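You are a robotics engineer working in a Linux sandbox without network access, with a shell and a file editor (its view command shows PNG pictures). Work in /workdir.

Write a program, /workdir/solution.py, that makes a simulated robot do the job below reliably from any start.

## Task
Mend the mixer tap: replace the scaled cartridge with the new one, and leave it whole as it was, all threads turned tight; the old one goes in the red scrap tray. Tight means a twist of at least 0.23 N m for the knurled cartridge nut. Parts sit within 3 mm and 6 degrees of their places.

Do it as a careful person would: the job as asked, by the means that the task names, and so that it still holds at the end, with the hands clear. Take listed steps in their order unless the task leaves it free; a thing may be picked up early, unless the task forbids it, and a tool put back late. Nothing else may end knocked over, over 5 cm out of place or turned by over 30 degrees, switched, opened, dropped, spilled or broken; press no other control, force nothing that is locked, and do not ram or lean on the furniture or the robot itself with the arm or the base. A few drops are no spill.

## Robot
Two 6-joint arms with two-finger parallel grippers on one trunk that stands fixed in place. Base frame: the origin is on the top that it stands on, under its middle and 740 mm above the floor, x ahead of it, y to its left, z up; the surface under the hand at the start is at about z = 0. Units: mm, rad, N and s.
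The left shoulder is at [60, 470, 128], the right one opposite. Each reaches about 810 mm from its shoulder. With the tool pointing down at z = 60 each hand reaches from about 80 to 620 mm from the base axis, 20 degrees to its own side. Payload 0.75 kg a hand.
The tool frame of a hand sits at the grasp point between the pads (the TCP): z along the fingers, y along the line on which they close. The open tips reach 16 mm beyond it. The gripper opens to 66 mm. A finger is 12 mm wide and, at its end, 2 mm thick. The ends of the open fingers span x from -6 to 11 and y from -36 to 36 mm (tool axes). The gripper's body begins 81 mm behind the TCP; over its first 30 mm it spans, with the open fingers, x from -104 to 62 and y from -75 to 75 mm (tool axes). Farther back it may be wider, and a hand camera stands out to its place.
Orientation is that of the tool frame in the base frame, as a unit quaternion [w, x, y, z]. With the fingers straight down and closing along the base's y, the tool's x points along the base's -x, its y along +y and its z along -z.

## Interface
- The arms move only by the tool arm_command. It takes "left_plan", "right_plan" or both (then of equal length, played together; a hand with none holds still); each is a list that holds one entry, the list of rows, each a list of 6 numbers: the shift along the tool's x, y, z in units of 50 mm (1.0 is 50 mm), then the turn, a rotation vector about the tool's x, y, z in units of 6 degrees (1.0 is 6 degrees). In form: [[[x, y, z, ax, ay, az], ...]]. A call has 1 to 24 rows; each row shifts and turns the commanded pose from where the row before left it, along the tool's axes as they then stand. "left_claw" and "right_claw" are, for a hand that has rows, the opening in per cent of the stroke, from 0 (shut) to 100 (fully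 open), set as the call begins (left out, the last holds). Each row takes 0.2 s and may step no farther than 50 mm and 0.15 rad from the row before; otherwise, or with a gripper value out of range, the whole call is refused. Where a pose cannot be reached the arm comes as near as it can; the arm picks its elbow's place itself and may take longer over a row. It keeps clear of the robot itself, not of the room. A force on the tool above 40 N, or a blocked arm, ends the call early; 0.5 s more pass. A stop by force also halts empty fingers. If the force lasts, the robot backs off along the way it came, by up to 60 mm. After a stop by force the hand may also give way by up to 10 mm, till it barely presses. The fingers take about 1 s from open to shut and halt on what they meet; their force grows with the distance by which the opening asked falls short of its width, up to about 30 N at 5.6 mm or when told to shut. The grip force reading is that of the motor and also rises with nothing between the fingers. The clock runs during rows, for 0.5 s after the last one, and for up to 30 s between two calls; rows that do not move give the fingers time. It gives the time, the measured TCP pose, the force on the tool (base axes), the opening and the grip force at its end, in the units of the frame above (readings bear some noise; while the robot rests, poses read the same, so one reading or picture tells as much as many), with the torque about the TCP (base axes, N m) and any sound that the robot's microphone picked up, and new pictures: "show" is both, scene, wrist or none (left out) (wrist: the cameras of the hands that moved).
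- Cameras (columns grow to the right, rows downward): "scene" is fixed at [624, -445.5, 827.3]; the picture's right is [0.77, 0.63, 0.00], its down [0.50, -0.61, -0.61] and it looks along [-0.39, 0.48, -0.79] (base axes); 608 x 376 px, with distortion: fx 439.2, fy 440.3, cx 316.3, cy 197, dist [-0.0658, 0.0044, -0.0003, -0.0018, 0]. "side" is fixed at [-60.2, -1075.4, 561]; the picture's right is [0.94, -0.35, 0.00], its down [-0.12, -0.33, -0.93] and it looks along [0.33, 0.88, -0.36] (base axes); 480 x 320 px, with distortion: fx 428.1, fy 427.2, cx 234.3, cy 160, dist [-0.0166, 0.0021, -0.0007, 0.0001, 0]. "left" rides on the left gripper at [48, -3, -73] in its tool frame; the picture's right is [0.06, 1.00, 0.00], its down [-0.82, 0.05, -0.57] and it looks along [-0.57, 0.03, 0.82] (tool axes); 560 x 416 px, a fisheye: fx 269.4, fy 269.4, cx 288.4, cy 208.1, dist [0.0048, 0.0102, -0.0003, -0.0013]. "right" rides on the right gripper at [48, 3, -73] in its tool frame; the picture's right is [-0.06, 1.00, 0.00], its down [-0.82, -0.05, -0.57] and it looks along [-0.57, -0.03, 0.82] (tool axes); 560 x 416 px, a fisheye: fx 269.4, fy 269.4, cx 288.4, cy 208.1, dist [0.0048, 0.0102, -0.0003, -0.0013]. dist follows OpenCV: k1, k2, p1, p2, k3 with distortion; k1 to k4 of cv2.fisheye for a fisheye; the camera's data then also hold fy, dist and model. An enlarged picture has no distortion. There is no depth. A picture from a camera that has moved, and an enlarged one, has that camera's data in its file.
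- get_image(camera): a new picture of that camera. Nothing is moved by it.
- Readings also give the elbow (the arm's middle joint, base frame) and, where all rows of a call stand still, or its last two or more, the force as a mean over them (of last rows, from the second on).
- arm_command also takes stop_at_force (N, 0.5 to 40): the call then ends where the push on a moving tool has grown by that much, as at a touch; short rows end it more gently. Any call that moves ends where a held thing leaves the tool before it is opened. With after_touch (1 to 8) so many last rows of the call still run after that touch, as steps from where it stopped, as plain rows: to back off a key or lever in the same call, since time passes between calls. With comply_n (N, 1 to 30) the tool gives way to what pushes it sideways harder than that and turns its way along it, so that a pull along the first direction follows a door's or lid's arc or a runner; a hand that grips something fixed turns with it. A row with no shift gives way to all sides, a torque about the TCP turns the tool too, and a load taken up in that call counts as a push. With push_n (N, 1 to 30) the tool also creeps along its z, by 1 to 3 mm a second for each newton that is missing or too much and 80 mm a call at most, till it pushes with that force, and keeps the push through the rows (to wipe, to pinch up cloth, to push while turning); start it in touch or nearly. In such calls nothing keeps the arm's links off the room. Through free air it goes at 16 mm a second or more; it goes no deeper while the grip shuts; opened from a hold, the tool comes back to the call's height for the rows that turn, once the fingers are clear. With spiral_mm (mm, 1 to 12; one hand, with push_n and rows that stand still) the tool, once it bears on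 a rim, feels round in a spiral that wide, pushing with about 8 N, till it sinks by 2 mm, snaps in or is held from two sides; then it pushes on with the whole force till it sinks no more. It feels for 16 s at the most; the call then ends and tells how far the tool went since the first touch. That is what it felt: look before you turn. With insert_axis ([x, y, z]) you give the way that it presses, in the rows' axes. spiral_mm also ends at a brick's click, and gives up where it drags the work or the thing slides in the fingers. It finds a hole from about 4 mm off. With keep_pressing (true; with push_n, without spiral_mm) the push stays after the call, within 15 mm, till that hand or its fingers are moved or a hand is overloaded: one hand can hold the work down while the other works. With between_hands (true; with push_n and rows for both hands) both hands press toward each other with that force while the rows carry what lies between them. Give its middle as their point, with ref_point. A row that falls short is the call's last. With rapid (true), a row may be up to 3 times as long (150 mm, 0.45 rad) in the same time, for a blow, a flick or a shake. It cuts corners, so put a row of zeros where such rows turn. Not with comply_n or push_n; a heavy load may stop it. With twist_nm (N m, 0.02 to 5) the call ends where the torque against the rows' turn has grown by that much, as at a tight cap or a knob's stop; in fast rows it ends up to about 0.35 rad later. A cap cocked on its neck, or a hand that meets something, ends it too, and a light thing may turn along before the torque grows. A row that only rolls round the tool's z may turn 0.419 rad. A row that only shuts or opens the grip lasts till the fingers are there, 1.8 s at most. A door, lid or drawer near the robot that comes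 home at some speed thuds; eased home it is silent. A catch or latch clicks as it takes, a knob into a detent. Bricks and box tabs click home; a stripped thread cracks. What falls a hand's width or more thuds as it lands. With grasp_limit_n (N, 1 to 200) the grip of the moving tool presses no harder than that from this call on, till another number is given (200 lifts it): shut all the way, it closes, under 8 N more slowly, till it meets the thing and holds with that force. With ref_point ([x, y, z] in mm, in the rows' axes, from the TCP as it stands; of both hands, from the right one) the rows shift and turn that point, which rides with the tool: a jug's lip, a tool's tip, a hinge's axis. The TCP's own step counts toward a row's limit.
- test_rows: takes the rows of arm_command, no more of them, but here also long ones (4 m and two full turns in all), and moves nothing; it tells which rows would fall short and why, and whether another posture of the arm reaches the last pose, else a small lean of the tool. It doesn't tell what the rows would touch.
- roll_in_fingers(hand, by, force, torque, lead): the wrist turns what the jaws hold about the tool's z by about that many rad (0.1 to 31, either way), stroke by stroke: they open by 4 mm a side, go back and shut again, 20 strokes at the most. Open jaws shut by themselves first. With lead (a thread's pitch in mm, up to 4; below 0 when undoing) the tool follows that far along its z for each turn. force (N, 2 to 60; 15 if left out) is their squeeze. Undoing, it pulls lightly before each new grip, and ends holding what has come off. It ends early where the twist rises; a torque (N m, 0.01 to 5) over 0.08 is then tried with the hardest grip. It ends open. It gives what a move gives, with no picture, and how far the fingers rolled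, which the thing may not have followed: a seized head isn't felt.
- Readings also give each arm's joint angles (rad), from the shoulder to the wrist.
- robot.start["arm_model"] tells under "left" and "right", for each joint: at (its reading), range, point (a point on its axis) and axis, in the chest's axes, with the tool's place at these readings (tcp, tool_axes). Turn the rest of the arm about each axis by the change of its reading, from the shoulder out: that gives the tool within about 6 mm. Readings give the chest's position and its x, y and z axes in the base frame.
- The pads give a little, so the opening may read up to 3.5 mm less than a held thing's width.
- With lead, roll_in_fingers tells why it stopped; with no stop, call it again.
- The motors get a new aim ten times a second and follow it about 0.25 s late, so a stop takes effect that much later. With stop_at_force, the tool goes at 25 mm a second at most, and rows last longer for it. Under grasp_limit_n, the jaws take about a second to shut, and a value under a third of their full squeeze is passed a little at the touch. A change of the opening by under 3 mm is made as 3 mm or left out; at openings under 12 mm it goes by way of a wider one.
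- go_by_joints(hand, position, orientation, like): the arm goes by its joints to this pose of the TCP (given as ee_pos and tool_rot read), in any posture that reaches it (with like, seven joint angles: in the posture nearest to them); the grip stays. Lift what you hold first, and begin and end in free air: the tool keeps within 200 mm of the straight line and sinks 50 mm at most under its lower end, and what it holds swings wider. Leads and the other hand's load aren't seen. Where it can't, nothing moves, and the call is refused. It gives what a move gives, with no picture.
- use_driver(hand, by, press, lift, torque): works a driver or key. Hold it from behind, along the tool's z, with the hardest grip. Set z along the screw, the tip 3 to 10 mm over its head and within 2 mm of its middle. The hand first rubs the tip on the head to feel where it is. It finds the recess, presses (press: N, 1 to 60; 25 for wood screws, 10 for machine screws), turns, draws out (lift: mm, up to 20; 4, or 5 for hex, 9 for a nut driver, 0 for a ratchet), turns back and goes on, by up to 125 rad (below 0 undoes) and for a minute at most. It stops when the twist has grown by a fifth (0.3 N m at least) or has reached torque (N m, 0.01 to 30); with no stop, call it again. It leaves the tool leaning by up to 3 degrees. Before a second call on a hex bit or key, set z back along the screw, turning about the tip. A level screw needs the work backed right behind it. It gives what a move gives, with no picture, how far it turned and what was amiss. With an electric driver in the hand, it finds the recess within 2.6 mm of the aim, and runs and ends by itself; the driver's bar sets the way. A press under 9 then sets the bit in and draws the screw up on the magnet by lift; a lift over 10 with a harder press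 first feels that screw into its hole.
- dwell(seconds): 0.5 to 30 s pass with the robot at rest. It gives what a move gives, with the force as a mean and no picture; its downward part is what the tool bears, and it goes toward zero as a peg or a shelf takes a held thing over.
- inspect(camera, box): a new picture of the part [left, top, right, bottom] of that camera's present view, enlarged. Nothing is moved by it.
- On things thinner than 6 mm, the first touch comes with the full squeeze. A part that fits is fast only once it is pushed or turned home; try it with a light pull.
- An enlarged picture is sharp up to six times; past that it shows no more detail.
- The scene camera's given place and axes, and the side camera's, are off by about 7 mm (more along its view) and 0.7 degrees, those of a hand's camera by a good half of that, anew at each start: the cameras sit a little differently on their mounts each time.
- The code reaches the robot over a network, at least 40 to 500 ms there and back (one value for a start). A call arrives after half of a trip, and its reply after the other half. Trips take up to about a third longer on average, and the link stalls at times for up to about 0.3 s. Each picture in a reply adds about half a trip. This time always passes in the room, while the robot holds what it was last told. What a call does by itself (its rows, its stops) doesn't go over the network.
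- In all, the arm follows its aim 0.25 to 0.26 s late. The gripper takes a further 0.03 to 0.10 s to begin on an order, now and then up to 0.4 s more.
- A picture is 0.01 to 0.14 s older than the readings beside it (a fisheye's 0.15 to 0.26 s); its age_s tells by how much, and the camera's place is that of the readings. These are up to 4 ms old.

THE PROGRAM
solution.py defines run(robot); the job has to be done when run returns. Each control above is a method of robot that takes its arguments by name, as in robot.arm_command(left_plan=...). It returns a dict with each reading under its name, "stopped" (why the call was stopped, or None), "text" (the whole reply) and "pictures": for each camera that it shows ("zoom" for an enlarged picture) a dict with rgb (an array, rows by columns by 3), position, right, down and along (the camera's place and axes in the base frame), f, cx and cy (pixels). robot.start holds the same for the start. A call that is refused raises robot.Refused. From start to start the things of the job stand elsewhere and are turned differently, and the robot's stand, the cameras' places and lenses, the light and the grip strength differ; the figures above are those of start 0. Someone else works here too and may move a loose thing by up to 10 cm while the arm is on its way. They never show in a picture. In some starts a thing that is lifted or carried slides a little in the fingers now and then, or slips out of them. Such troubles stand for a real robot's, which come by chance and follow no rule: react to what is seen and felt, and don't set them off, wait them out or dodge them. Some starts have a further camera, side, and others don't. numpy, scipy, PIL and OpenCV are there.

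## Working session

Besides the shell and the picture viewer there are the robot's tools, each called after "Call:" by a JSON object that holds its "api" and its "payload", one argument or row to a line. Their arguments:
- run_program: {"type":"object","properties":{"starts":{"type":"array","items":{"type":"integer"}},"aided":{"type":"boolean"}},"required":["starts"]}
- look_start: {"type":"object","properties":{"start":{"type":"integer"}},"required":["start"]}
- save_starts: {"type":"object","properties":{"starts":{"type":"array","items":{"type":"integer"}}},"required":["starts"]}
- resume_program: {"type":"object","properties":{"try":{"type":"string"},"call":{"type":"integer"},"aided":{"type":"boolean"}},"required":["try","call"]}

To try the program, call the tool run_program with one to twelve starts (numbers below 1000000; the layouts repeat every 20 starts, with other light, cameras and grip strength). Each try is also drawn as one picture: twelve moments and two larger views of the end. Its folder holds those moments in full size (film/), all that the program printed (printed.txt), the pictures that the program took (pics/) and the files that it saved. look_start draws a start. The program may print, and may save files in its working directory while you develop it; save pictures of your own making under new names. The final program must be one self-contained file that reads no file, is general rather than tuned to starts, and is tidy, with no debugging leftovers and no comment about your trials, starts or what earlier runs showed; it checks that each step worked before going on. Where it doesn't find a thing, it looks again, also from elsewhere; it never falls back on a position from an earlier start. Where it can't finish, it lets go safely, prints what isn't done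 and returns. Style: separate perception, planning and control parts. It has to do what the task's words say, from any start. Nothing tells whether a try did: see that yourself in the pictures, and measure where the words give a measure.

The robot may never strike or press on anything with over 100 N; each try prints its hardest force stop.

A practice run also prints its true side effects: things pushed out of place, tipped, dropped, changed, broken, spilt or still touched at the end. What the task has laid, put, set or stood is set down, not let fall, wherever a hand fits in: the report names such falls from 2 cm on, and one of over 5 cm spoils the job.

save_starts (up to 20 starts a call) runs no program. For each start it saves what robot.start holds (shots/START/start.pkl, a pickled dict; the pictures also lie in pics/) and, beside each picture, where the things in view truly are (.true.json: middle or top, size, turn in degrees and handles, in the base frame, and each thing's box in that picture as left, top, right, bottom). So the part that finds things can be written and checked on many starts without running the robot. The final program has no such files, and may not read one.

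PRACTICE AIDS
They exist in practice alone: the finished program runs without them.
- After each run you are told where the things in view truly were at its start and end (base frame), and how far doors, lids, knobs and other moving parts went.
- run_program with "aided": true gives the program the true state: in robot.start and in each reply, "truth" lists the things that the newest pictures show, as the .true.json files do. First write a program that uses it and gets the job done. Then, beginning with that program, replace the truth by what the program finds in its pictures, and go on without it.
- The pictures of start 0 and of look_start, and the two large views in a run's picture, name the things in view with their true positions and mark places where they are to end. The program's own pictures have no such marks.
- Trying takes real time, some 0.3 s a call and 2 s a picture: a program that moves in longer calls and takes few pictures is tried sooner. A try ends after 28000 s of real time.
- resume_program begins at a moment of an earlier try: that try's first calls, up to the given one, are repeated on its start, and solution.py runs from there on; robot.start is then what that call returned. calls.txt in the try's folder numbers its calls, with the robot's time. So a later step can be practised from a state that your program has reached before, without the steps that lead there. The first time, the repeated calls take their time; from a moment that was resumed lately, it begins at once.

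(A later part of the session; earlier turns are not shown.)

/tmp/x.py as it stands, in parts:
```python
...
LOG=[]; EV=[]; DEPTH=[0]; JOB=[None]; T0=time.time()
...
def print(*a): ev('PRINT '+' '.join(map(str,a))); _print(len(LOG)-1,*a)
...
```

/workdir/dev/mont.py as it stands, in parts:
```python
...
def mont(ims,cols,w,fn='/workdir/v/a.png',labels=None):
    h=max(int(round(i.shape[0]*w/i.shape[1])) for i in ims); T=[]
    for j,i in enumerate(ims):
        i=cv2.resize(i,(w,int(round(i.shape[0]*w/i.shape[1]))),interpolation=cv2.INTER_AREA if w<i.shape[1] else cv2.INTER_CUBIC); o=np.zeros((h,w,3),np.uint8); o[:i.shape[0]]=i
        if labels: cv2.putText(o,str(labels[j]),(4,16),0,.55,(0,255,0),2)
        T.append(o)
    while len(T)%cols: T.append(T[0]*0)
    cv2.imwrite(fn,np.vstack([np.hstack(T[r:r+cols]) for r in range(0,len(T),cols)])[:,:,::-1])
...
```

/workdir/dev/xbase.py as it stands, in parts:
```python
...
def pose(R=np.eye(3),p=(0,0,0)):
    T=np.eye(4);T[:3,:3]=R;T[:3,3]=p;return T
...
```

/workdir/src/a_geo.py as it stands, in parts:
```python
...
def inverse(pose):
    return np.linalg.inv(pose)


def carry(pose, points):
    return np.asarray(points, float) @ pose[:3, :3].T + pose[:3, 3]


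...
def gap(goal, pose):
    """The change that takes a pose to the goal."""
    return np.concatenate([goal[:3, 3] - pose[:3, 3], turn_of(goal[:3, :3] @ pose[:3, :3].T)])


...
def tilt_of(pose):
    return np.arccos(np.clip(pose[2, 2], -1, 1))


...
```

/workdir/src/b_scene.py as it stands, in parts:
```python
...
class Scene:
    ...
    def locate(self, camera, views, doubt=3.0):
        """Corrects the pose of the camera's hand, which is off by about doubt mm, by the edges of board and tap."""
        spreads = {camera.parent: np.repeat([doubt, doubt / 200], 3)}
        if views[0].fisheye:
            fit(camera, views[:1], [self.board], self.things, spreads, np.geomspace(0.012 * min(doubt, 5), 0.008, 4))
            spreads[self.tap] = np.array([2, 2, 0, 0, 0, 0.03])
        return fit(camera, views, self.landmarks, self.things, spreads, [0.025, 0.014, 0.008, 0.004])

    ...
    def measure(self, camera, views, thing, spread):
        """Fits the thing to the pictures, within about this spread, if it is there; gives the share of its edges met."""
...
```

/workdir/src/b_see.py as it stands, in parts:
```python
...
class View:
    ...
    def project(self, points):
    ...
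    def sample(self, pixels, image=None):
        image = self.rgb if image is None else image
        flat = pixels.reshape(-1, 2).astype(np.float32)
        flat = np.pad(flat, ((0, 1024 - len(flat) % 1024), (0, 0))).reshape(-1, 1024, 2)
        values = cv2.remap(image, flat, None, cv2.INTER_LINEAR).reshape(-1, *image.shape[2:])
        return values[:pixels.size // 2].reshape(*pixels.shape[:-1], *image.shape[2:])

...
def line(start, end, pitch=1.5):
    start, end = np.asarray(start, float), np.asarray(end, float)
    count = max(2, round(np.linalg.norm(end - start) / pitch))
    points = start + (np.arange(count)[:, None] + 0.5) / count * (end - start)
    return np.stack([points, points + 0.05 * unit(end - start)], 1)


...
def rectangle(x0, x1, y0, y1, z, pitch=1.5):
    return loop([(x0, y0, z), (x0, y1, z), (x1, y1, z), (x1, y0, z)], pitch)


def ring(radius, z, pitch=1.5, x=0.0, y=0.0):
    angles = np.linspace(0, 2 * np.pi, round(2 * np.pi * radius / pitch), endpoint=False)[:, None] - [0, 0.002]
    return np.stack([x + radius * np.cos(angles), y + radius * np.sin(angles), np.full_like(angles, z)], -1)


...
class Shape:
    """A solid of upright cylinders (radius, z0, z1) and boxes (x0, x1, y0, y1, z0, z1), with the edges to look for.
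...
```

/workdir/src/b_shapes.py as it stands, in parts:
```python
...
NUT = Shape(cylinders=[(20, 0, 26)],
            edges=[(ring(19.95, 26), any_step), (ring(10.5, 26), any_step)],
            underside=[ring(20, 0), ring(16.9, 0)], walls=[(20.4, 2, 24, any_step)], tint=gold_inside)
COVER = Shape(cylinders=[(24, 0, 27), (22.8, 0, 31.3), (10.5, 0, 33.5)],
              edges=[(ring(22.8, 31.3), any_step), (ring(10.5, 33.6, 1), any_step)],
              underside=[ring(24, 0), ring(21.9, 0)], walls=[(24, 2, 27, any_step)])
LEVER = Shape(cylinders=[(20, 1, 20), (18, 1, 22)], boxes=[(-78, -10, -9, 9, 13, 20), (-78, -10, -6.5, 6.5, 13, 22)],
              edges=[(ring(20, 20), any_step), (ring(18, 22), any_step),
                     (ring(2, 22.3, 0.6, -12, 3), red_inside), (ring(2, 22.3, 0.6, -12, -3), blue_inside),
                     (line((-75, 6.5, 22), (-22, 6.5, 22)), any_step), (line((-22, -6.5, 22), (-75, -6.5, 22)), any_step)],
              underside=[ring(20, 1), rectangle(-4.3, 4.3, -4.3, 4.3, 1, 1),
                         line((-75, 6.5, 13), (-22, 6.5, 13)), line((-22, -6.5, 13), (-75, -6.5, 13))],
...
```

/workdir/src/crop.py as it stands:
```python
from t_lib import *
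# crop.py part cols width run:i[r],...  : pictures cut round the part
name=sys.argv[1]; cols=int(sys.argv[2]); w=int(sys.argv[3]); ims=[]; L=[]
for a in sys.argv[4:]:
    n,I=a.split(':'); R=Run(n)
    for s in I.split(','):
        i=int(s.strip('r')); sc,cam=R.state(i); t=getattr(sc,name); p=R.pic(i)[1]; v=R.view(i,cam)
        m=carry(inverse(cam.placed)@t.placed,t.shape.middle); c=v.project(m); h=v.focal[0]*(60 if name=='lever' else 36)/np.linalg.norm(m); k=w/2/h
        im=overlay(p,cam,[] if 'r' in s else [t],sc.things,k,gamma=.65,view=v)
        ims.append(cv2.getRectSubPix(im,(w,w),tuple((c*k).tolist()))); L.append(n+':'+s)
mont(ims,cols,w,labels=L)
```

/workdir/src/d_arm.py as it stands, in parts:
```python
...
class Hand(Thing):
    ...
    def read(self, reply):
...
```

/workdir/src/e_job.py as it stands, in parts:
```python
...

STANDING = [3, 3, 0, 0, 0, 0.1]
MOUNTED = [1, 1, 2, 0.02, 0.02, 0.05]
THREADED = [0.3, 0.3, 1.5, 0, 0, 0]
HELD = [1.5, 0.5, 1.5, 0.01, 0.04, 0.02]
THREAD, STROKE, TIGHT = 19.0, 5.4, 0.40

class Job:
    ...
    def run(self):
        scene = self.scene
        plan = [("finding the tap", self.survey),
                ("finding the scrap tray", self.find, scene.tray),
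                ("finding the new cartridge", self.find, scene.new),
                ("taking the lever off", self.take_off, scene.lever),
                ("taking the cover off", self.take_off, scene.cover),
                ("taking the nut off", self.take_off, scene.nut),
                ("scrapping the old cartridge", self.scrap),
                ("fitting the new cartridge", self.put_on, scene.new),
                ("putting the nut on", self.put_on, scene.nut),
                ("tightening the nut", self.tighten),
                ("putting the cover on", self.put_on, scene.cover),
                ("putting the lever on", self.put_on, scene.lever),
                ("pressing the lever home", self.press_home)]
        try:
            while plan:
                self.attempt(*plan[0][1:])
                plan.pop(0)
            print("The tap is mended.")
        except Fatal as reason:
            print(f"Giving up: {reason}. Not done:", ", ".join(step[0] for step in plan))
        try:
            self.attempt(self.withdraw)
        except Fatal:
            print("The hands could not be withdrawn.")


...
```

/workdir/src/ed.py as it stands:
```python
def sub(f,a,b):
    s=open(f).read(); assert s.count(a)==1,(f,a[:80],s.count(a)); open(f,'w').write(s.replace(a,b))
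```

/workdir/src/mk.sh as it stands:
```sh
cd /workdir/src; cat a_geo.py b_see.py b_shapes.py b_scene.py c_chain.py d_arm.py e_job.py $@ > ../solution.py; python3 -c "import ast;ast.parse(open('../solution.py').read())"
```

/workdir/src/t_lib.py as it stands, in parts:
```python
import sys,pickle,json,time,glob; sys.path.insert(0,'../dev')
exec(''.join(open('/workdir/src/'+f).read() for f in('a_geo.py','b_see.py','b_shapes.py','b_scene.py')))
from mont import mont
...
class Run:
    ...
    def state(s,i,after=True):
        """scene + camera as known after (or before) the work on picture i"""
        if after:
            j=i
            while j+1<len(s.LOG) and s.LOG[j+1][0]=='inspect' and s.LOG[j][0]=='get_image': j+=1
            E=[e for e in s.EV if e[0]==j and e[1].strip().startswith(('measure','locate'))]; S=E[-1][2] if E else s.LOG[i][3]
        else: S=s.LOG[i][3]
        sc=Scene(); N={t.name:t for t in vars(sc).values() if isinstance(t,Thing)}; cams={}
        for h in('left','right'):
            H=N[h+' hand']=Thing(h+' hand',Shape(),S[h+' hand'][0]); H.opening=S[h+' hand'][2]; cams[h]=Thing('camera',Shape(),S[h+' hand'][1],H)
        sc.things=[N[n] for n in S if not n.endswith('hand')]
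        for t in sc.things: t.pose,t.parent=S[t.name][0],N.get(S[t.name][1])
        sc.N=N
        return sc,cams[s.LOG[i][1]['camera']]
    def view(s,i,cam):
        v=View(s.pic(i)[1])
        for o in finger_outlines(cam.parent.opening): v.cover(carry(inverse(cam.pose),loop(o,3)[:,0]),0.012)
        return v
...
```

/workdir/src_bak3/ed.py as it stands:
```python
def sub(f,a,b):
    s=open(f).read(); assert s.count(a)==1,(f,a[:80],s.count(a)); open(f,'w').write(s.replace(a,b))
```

View /workdir/v/a.png

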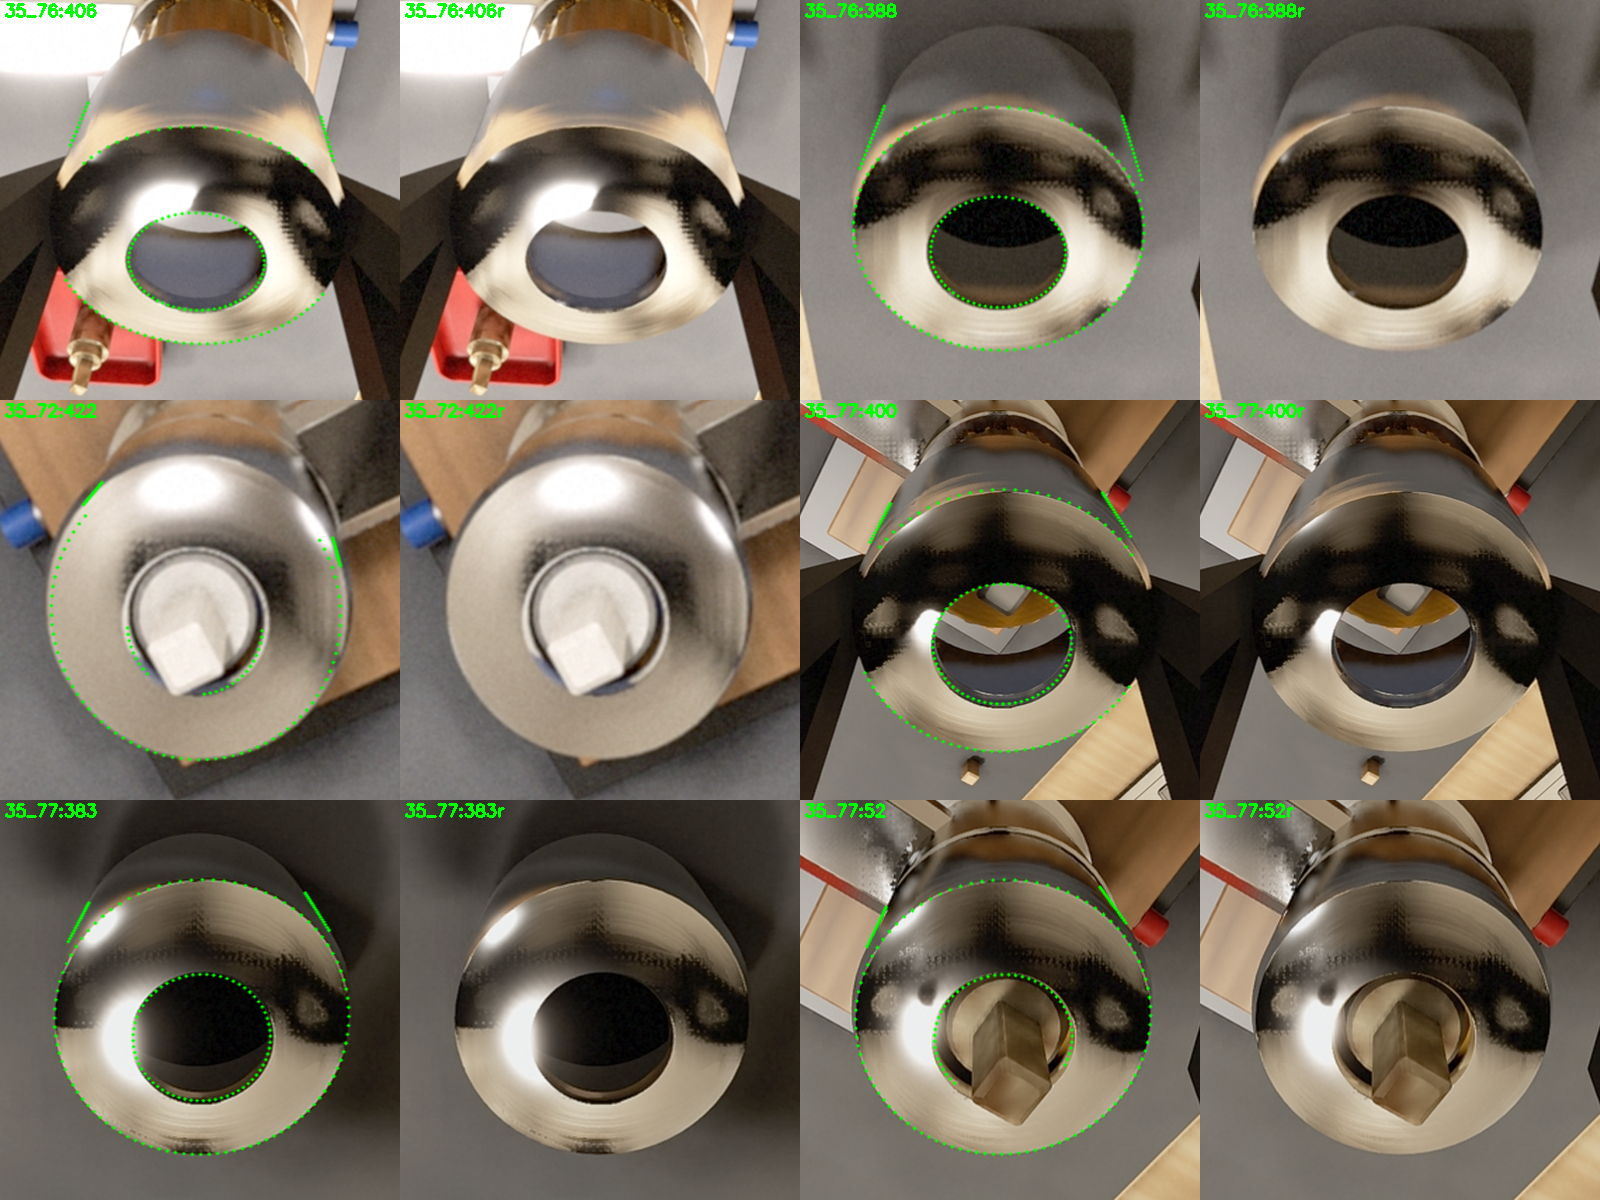

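```bash
cd /workdir/src; cat > t17.py <<'E'
from t_lib import *
import re
name=sys.argv[1]; full={'cover':'cover','lever':'lever','nut':'nut'}[name]; rs=np.arange(8,26,.1); zs=np.arange(-1,37,.25); A={k:np.zeros((len(zs),len(rs))) for k in('near','far','flank')}; n=0
for d in sorted(glob.glob('/workdir/runs/035_start*'))[:11]:
    R=Run('35_'+d.split('start')[1])
    for i,t,_ in R.EV:
        m=re.match(r' *measure %s (\S+)'%full,t)
        if not m or float(m[1])<.58 or R.LOG[i][0]!='inspect': continue
        sc,cam=R.state(i); th=getattr(sc,name)
        if th not in sc.things: continue
        v=R.view(i,cam); rel=inverse(cam.placed)@th.placed; eye=inverse(rel)[:3,3]; b=np.arctan2(eye[1],eye[0]); n+=1
        g=np.sqrt(sum((cv2.Sobel(v.rgb,-1,*o)**2).sum(-1) for o in((1,0),(0,1))))/8; g=g/(g+6)*v.usable
        Z,Rr=np.meshgrid(zs,rs,indexing='ij')
        for k,angs in(('near',b+np.linspace(-1.4,1.4,30)),('far',b+np.pi+np.linspace(-1.4,1.4,30)),('flank',None)):
            if angs is None: s=np.arccos(np.minimum(1,Rr/np.hypot(*eye[:2]))); angs=[b+s,b-s]
            for a in angs: A[k]+=v.sample(v.project(carry(rel,np.stack([Rr*np.cos(a),Rr*np.sin(a),Z],-1))),g)/len(angs)
ring_=A['near']+A['far']; ims=[]
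for k,a in(('ring',ring_),('near',A['near']),('flank',A['flank'])):
    im=cv2.resize(cv2.applyColorMap(np.uint8(255*(a-a.min())/np.ptp(a))[::-1],cv2.COLORMAP_VIRIDIS)[...,::-1],None,fx=3,fy=5,interpolation=0).copy()
    for r in range(8,26,2): cv2.putText(im,str(r),(int((r-8)*30)-4,755),0,.4,(255,255,255)); cv2.line(im,(int((r-8)*30)+1,735),(int((r-8)*30)+1,743),(255,255,255))
    for z in range(0,37,4): cv2.putText(im,'-%d'%z,(0,int((36.75-z)*20)+6),0,.4,(255,255,255))
    ims.append(im)
from scipy.ndimage import maximum_filter
pk=np.argwhere((maximum_filter(ring_,9)==ring_)); print(n,[(round(rs[j],1),zs[i],round(ring_[i,j]/n/2,2)) for i,j in sorted(pk.tolist(),key=lambda p:-ring_[p[0],p[1]])[:8]])
print([(z,round(rs[110+A['flank'][int((z+1)*4),110:].argmax()],1)) for z in range(0,34,3)])
mont(ims,3,540)
E
python3 t17.py cover
```

```text
97 [(np.float64(10.9), np.float64(33.75), np.float64(0.79)), (np.float64(22.8), np.float64(31.25), np.float64(0.76)), (np.float64(24.1), np.float64(0.25), np.float64(0.52)), (np.float64(16.8), np.float64(8.5), np.float64(0.48)), (np.float64(19.4), np.float64(19.0), np.float64(0.48)), (np.float64(15.0), np.float64(11.0), np.float64(0.48)), (np.float64(12.5), np.float64(18.25), np.float64(0.47)), (np.float64(14.5), np.float64(9.5), np.float64(0.47))]
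[(0, np.float64(24.0)), (3, np.float64(24.0)), (6, np.float64(24.0)), (9, np.float64(24.0)), (12, np.float64(24.0)), (15, np.float64(24.0)), (18, np.float64(22.2)), (21, np.float64(22.4)), (24, np.float64(22.6)), (27, np.float64(22.6)), (30, np.float64(22.7)), (33, np.float64(22.7))]
```

View /workdir/v/a.png

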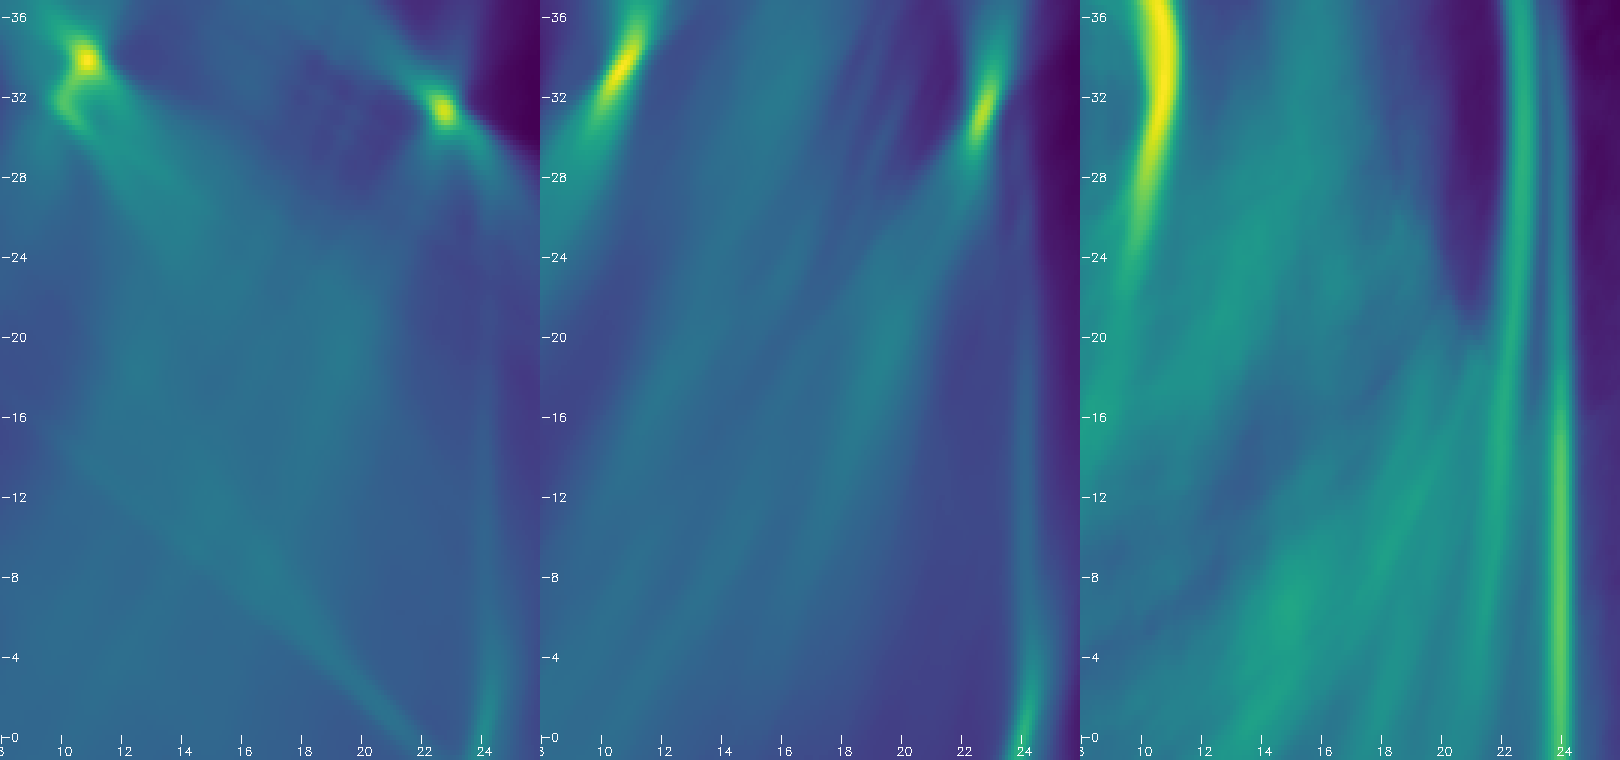

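```bash
cd /workdir/src; python3 t17.py lever | sed 's/np.float64//g'; python3 t17.py nut | sed 's/np.float64//g'; cat t10.py t11.py
```

```text
122 [((18.0), (22.0), (0.69)), ((20.0), (20.0), (0.66)), ((19.8), (0.25), (0.49)), ((8.0), (11.5), (0.44)), ((8.0), (14.25), (0.44)), ((8.3), (6.0), (0.44)), ((8.4), (8.75), (0.43)), ((8.1), (-1.0), (0.43))]
[(0, (19.9)), (3, (19.9)), (6, (19.9)), (9, (20.0)), (12, (20.0)), (15, (19.9)), (18, (20.0)), (21, (20.0)), (24, (19.9)), (27, (19.6)), (30, (19.3)), (33, (19.0))]
226 [((19.9), (26.0), (0.74)), ((10.4), (26.25), (0.72)), ((20.4), (0.75), (0.51)), ((24.0), (-1.0), (0.49)), ((23.5), (-1.0), (0.49)), ((17.7), (-1.0), (0.4)), ((11.5), (35.75), (0.4)), ((13.2), (36.5), (0.4))]
[(0, (20.4)), (3, (20.4)), (6, (20.5)), (9, (20.4)), (12, (20.4)), (15, (20.5)), (18, (20.4)), (21, (20.4)), (24, (20.4)), (27, (20.0)), (30, (19.8)), (33, (19.5))]
from t9 import *
def prof(c,z,radii):
    R,sc,cam,part=setup(c); n,name,p,tilt,i=c; v=R.view(i,cam)
    part.pose=upright([p[0],p[1],9])@part.inverted[0]; sc.things.append(part); s=sc.measure(cam,[v],part,[2,2,0,0,0,0])
    rel=inverse(cam.placed)@part.placed; o=[]
    for r in radii:
        a,b=(v.sample(v.project(carry(rel,ring(1,z,.06)[:,0]*[r+d,r+d,1]))) for d in(-.25,.25)); o.append(np.median(np.linalg.norm(a-b,axis=1)))
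    o=np.array(o); pk=[(round(float(radii[k]),1),int(o[k])) for k in range(1,len(o)-1) if o[k]>o[k-1] and o[k]>=o[k+1] and o[k]>10]
    return round(s,2),pk
for c in cases():
    if c[3]==180 and c[1] in('nut','cover') and c[0]!='33_46':
        print(c[0],c[1],*prof(c,0,np.arange(13,26,.1)),[(z,prof(c,z,np.arange(8,13,.1))[1]) for z in ((20,23,26) if c[1]=='nut' else (28,31,33.5))])
from t9 import *
ims=[]
for c in cases():
    if c[0]=='33_43' and c[1]=='cover':
        R,sc,cam,part=setup(c); n,name,p,tilt,i=c; v=R.view(i,cam); sc.things.append(part)
        for k in range(2):
            res=[]
            for yaw in steps(np.pi,.1):
                part.pose=upright([p[0],p[1],9],yaw)@part.lying[0]; h=cam.parent.pose; res.append((sc.measure(cam,[v],part,[2,2,0,0,0,.06]),yaw,part.pose)); cam.parent.pose=h
            res.sort(key=lambda r:-r[0]); print([(round(r[0],2),round(r[1],1)) for r in res[:6]]); part.pose=res[0][2]
            ims.append(overlay(R.pic(i)[1],cam,[part],sc.things,1,view=v))
            if k==0: sc.things.remove(sc.new)
mont(ims,4,480)
```

```bash
cd /workdir/src; cat > t18.py <<'E'
# re-runs the logged first measurements of parts with the present models: t18.py cover,lever [runs]
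from t_lib import *
import re
from multiprocessing import Pool
src=open('e_job.py').read(); exec(src[src.index('STANDING ='):src.index('THREAD, STROKE')])
ATTR={'cover':'cover','lever':'lever','nut':'nut','new cartridge':'new','old cartridge':'old'}
def run(d):
    R=Run(d.split('/')[-1].replace('start','')); out=[]; seen=set()
    for k,(i,t,_) in enumerate(R.EV):
        m=re.match(r' *measure ([a-z ]+) (\S+)',t)
        if not m or ATTR.get(m[1]) not in sys.argv[1].split(',') or R.LOG[i][0]!='inspect' or i in seen or not R.EV[k-1][1].strip().startswith('locate') or R.EV[k-1][0]!=i: continue
        seen.add(i); sc,cam=R.state(i,False); th=getattr(sc,ATTR[m[1]])
        if th not in sc.things: continue
        wide=R.LOG[i-1][0]=='get_image'; views=[R.view(j,cam) for j in range(i-wide,i+1)]; sc.locate(cam,views,3 if wide else 1.5)
        kind='tap' if th.parent is sc.tap else 'board' if th.parent is None else 'hand'
        sp={'tap':THREADED if th is sc.nut else MOUNTED,'board':STANDING,'hand':HELD if th.sides!=4 else HELD[:5]+[0]}[kind]
        s=sc.measure(cam,views,th,sp); g=gap(th.pose,(R.EV[k][2][th.name][0]))
        out.append((th.name,kind,float(m[2]),s,th.pose[2,3]-th.seat,np.hypot(*th.pose[:2,3]),57*tilt_of(th.pose),np.linalg.norm(g[:3]),57*np.linalg.norm(g[3:]),d[-11:].split('/')[-1].replace('start','').lstrip('0')+':%d'%i))
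    return out
D=[d for r in (sys.argv[2:] or ['035']) for d in sorted(glob.glob(f'/workdir/runs/{r}_start*')) if not d.endswith('83')]
res=sum(Pool(2).map(run,D),[])
for key in sorted({r[:2] for r in res}):
    v=[r for r in res if r[:2]==key]; a=np.array([r[2:9] for r in v]); P=lambda c,q:np.percentile(a[:,c],q)
    print(*key,len(v),'old',P(0,[0,10,50]),'new',P(1,[0,10,50]),('z %s xy %s tilt %s'%(P(2,[0,10,50,90,100]),P(3,[50,90,100]),P(4,[50,90,100])) if key[1]=='tap' else ''),'change',P(5,[50,100]),P(6,[50,100]),[r[9] for r in sorted(v,key=lambda r:r[3])[:3]])
E
time python3 t18.py cover,lever,nut
python3 - <<'E'
from ed import sub
sub('b_shapes.py','''COVER = Shape(cylinders=[(24, 0, 27), (22.8, 0, 31.3), (10.5, 0, 33.5)],
              edges=[(ring(22.8, 31.3), any_step), (ring(10.5, 33.6, 1), any_step)],
              underside=[ring(24, 0), ring(21.9, 0)], walls=[(24, 2, 27, any_step)])''','''COVER = Shape(cylinders=[(24, 0, 18), (22.8, 0, 31.3), (10.9, 0, 33.7)],
              edges=[(ring(24, 0.2, 2.5), any_step), (ring(22.8, 31.3), any_step), (ring(10.9, 33.7, 1), any_step)],
              underside=[ring(21.9, 0)], walls=[(24, 1, 16, any_step)])''')
E
python3 t18.py cover
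```

```text
cover board 31 old [0.58 0.61 0.7 ] new [0.58 0.61 0.7 ]  change [0. 0.] [0. 0.] ['35_81:397', '35_75:389', '35_77:383']
cover hand 33 old [0.51 0.58 0.67] new [0.51 0.59 0.67]  change [0. 0.] [0. 0.] ['35_76:406', '35_72:456', '35_76:71']
cover tap 35 old [0.6  0.69 0.83] new [0.6  0.69 0.83] z [-5.12 -0.27  0.01  0.57  0.88] xy [0.7  1.23 3.28] tilt [0.51 0.86 1.95] change [0. 0.] [0. 0.] ['35_80:56', '35_82:55', '35_72:422']
lever board 33 old [0.   0.66 0.78] new [0.   0.66 0.78]  change [0. 0.] [0. 0.] ['35_74:445', '35_74:455', '35_74:459']
lever hand 32 old [0.2  0.61 0.77] new [0.26 0.62 0.77]  change [0.   6.28] [ 0.  28.5] ['35_74:474', '35_74:471', '35_82:31']
lever tap 52 old [0.67 0.72 0.81] new [0.67 0.72 0.81] z [-0.42 -0.22  0.06  1.13  1.73] xy [0.46 1.06 1.97] tilt [0.36 0.63 1.01] change [0. 0.] [0. 0.] ['35_80:500', '35_82:475', '35_80:11']
nut board 30 old [0.73 0.74 0.82] new [0.73 0.74 0.82]  change [0. 0.] [0. 0.] ['35_74:277', '35_72:181', '35_72:268']
nut hand 30 old [0.8  0.83 0.92] new [0.8  0.83 0.92]  change [0. 0.] [0. 0.] ['35_77:163', '35_75:173', '35_72:170']
nut tap 166 old [0.59 0.75 0.88] new [0.13 0.74 0.87] z [-0.49 -0.02  2.21  4.87  7.11] xy [0.11 0.67 1.34] tilt [0.   0.21 1.69] change [0.   2.88] [0.   1.68] ['35_82:345', '35_75:150', '35_78:357']
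cover board 31 old [0.58 0.61 0.7 ] new [0.77 0.81 0.89]  change [0.11 0.39] [0. 0.] ['35_72:382', '35_81:393', '35_72:386']
cover hand 33 old [0.51 0.58 0.67] new [0.78 0.84 0.89]  change [0.15 1.35] [0.27 0.98] ['35_72:397', '35_75:402', '35_80:75']
cover tap 35 old [0.6  0.69 0.83] new [0.76 0.77 0.84] z [-0.42 -0.28  0.08  0.62  1.48] xy [0.62 1.03 1.45] tilt [0.51 0.94 1.29] change [0.2  5.81] [0.57 1.5 ] ['35_72:46', '35_72:51', '35_80:56']
real	0m55.404s
user	1m43.299s
sys	0m0.585s
```

```bash
cd /workdir/src; python3 - <<'E'
from ed import sub
sub('b_shapes.py','''            edges=[(ring(19.95, 26), any_step), (ring(10.5, 26), any_step)],
            underside=[ring(20, 0), ring(16.9, 0)],''','''            edges=[(ring(20.3, 0.5, 2.5), any_step), (ring(19.9, 26), any_step), (ring(10.4, 26.1), any_step)],
            underside=[ring(16.9, 0)],''')
sub('b_shapes.py','''edges=[(ring(20, 20), any_step), (ring(18, 22), any_step),''','''edges=[(ring(19.9, 0.4, 2.5), any_step), (ring(20, 20), any_step), (ring(18, 22), any_step),''')
sub('b_shapes.py','''underside=[ring(20, 1), rectangle(-4.3, 4.3, -4.3, 4.3, 1, 1),''','''underside=[rectangle(-4.3, 4.3, -4.3, 4.3, 0.4, 1),''')
sub('b_shapes.py','''cylinders=[(20, 1, 20), (18, 1, 22)]''','''cylinders=[(20, 0.4, 20), (18, 0.4, 22)]''')
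E
python3 t18.py lever,nut; grep -n "^34[0-9] " ../runs/035_start82/trace.txt | cut -c1-170; python3 crop.py lever 4 400 35_80:500,500r,11,11r 35_82:475,475r,31,31r
```

```text
lever board 33 old [0.   0.66 0.78] new [0.   0.66 0.79]  change [0.02 0.2 ] [0.   0.65] ['35_74:445', '35_74:455', '35_74:459']
lever hand 32 old [0.2  0.61 0.77] new [0.3  0.67 0.77]  change [0.23 6.28] [ 0.24 28.5 ] ['35_74:474', '35_74:471', '35_82:31']
lever tap 52 old [0.67 0.72 0.81] new [0.69 0.73 0.81] z [-0.84 -0.3   0.01  1.1   1.57] xy [0.45 1.04 1.97] tilt [0.35 0.66 0.92] change [0.1  0.97] [0.11 0.47] ['35_80:500', '35_82:475', '35_82:16']
nut board 30 old [0.73 0.74 0.82] new [0.69 0.72 0.81]  change [0.15 0.32] [0. 0.] ['35_78:186', '35_72:268', '35_72:181']
nut hand 30 old [0.8  0.83 0.92] new [0.78 0.81 0.88]  change [0.12 0.33] [0.18 0.58] ['35_77:163', '35_72:170', '35_81:290']
nut tap 166 old [0.59 0.75 0.88] new [0.16 0.75 0.85] z [-0.38  0.11  2.57  5.01  5.92] xy [0.12 0.43 1.18] tilt [0.   0.21 1.69] change [0.19 2.94] [0.   1.68] ['35_75:150', '35_82:345', '35_78:357']
246:340   roll(-5.4,0.12) q6 2.704 Tz 0.05 at [ 10.7  -5.2 132.8]
247:340   roll(0,0.03) q6 2.704 Tz 0.05 at [ 10.7  -5.2 132.8]
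248:340   grip_nut(right hand,2.7,0.5)
249:341     set_fingers(54) -> 54.4 at [ 10.7  -5.2 131.3]
250:342     roll(5.4,0.4) q6 -2.686 Tz -0.03 at [  7.6  -2.9 134.7]
251:345     locate W b 1.00/130 t 0.21/127 d[-2.8 -2.4  1.2  0.1 -0.8 -0. ] tap [ 5.9 -1.7] -3.4
252:345     follow_tap(camera)
253:345       measure tap 0.88 [ 8.  -6.4  0. ] y-7 t0.0 d[ 0.1 -0.6  0.   0.   0.   2. ]
254:345     = [ 8.  -6.4  0. ] y-7 t0.0
255:345     locate W b 1.00/130 t 0.84/498 d[-0.1  0.3  0.1  0.  -0.1  0. ] tap [ 7.7 -6.2] -7.0
256:345     measure nut 0.82 [  7.6  -6.3 109.9] y-7 t0.0 d[-0.1 -0.1 -0.2  0.   0.   0. ]
257:348     creep [  7.2  -6.6 134.4] True: 3.3/1/0.2 2.4/1/0.3 0.6/1/0.3 0.7/-0/0.4
258:349     set_fingers(0) -> 39.2 at [  7.4  -6.3 134.4]
```

View /workdir/v/a.png

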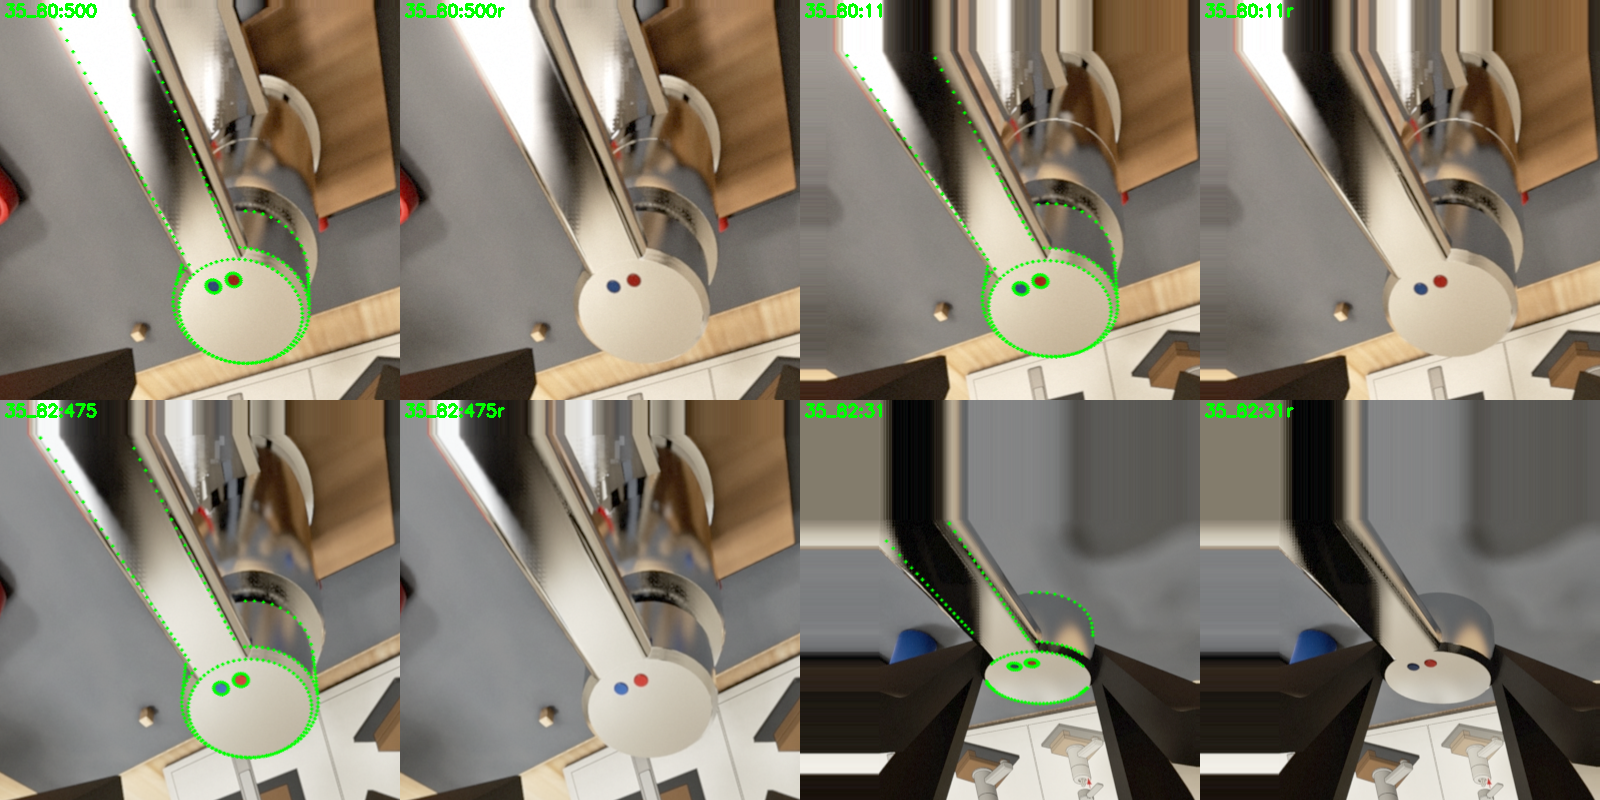

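```bash
cd /workdir/src; time python3 t9.py all
```

```text
33_43 75 cover 90 rank -1 False 41 36 46 41 37 0 [ -31. -137.   92.] 1.7 BAD
33_43 79 cover 90 rank -1 False 43 28 31 26 44 0 [ -31. -137.   92.] 2.1 BAD
33_50 74 cover 151 rank 0 True 48 35 51 68 62 90 [-15.  -5.   0.] 1.9 BAD
33_50 78 cover 151 rank 0 True 46 49 51 48 70 180 [-1. -5. -7.] 2.0 BAD
33_46 75 cover 180 rank -1 False 21 23 28 28 19 0 [ 175. -333.  107.] 1.8 BAD
33_46 79 cover 180 rank -1 False 16 27 41 30 16 0 [ 175. -333.  107.] 1.8 BAD
33_45 41 lever 90 rank 0 True 26 26 30 50 55 50 32 27 25 39 35 34 90 [-4.  9. -0.] 6.3 BAD
33_50 35 lever 90 rank 0 False 10 8 28 31 39 23 40 38 32 30 22 21 0 [-48. -77. 112.] 5.6 BAD
33_50 39 lever 90 rank 0 True 30 25 30 33 33 48 65 62 51 39 46 39 90 [ -3.  -6. -19.] 6.3 BAD
98 ranks [ 4 90  3  1] min best 0.54 cpu 7.3
real	2m34.848s
user	4m49.963s
sys	0m1.370s
```

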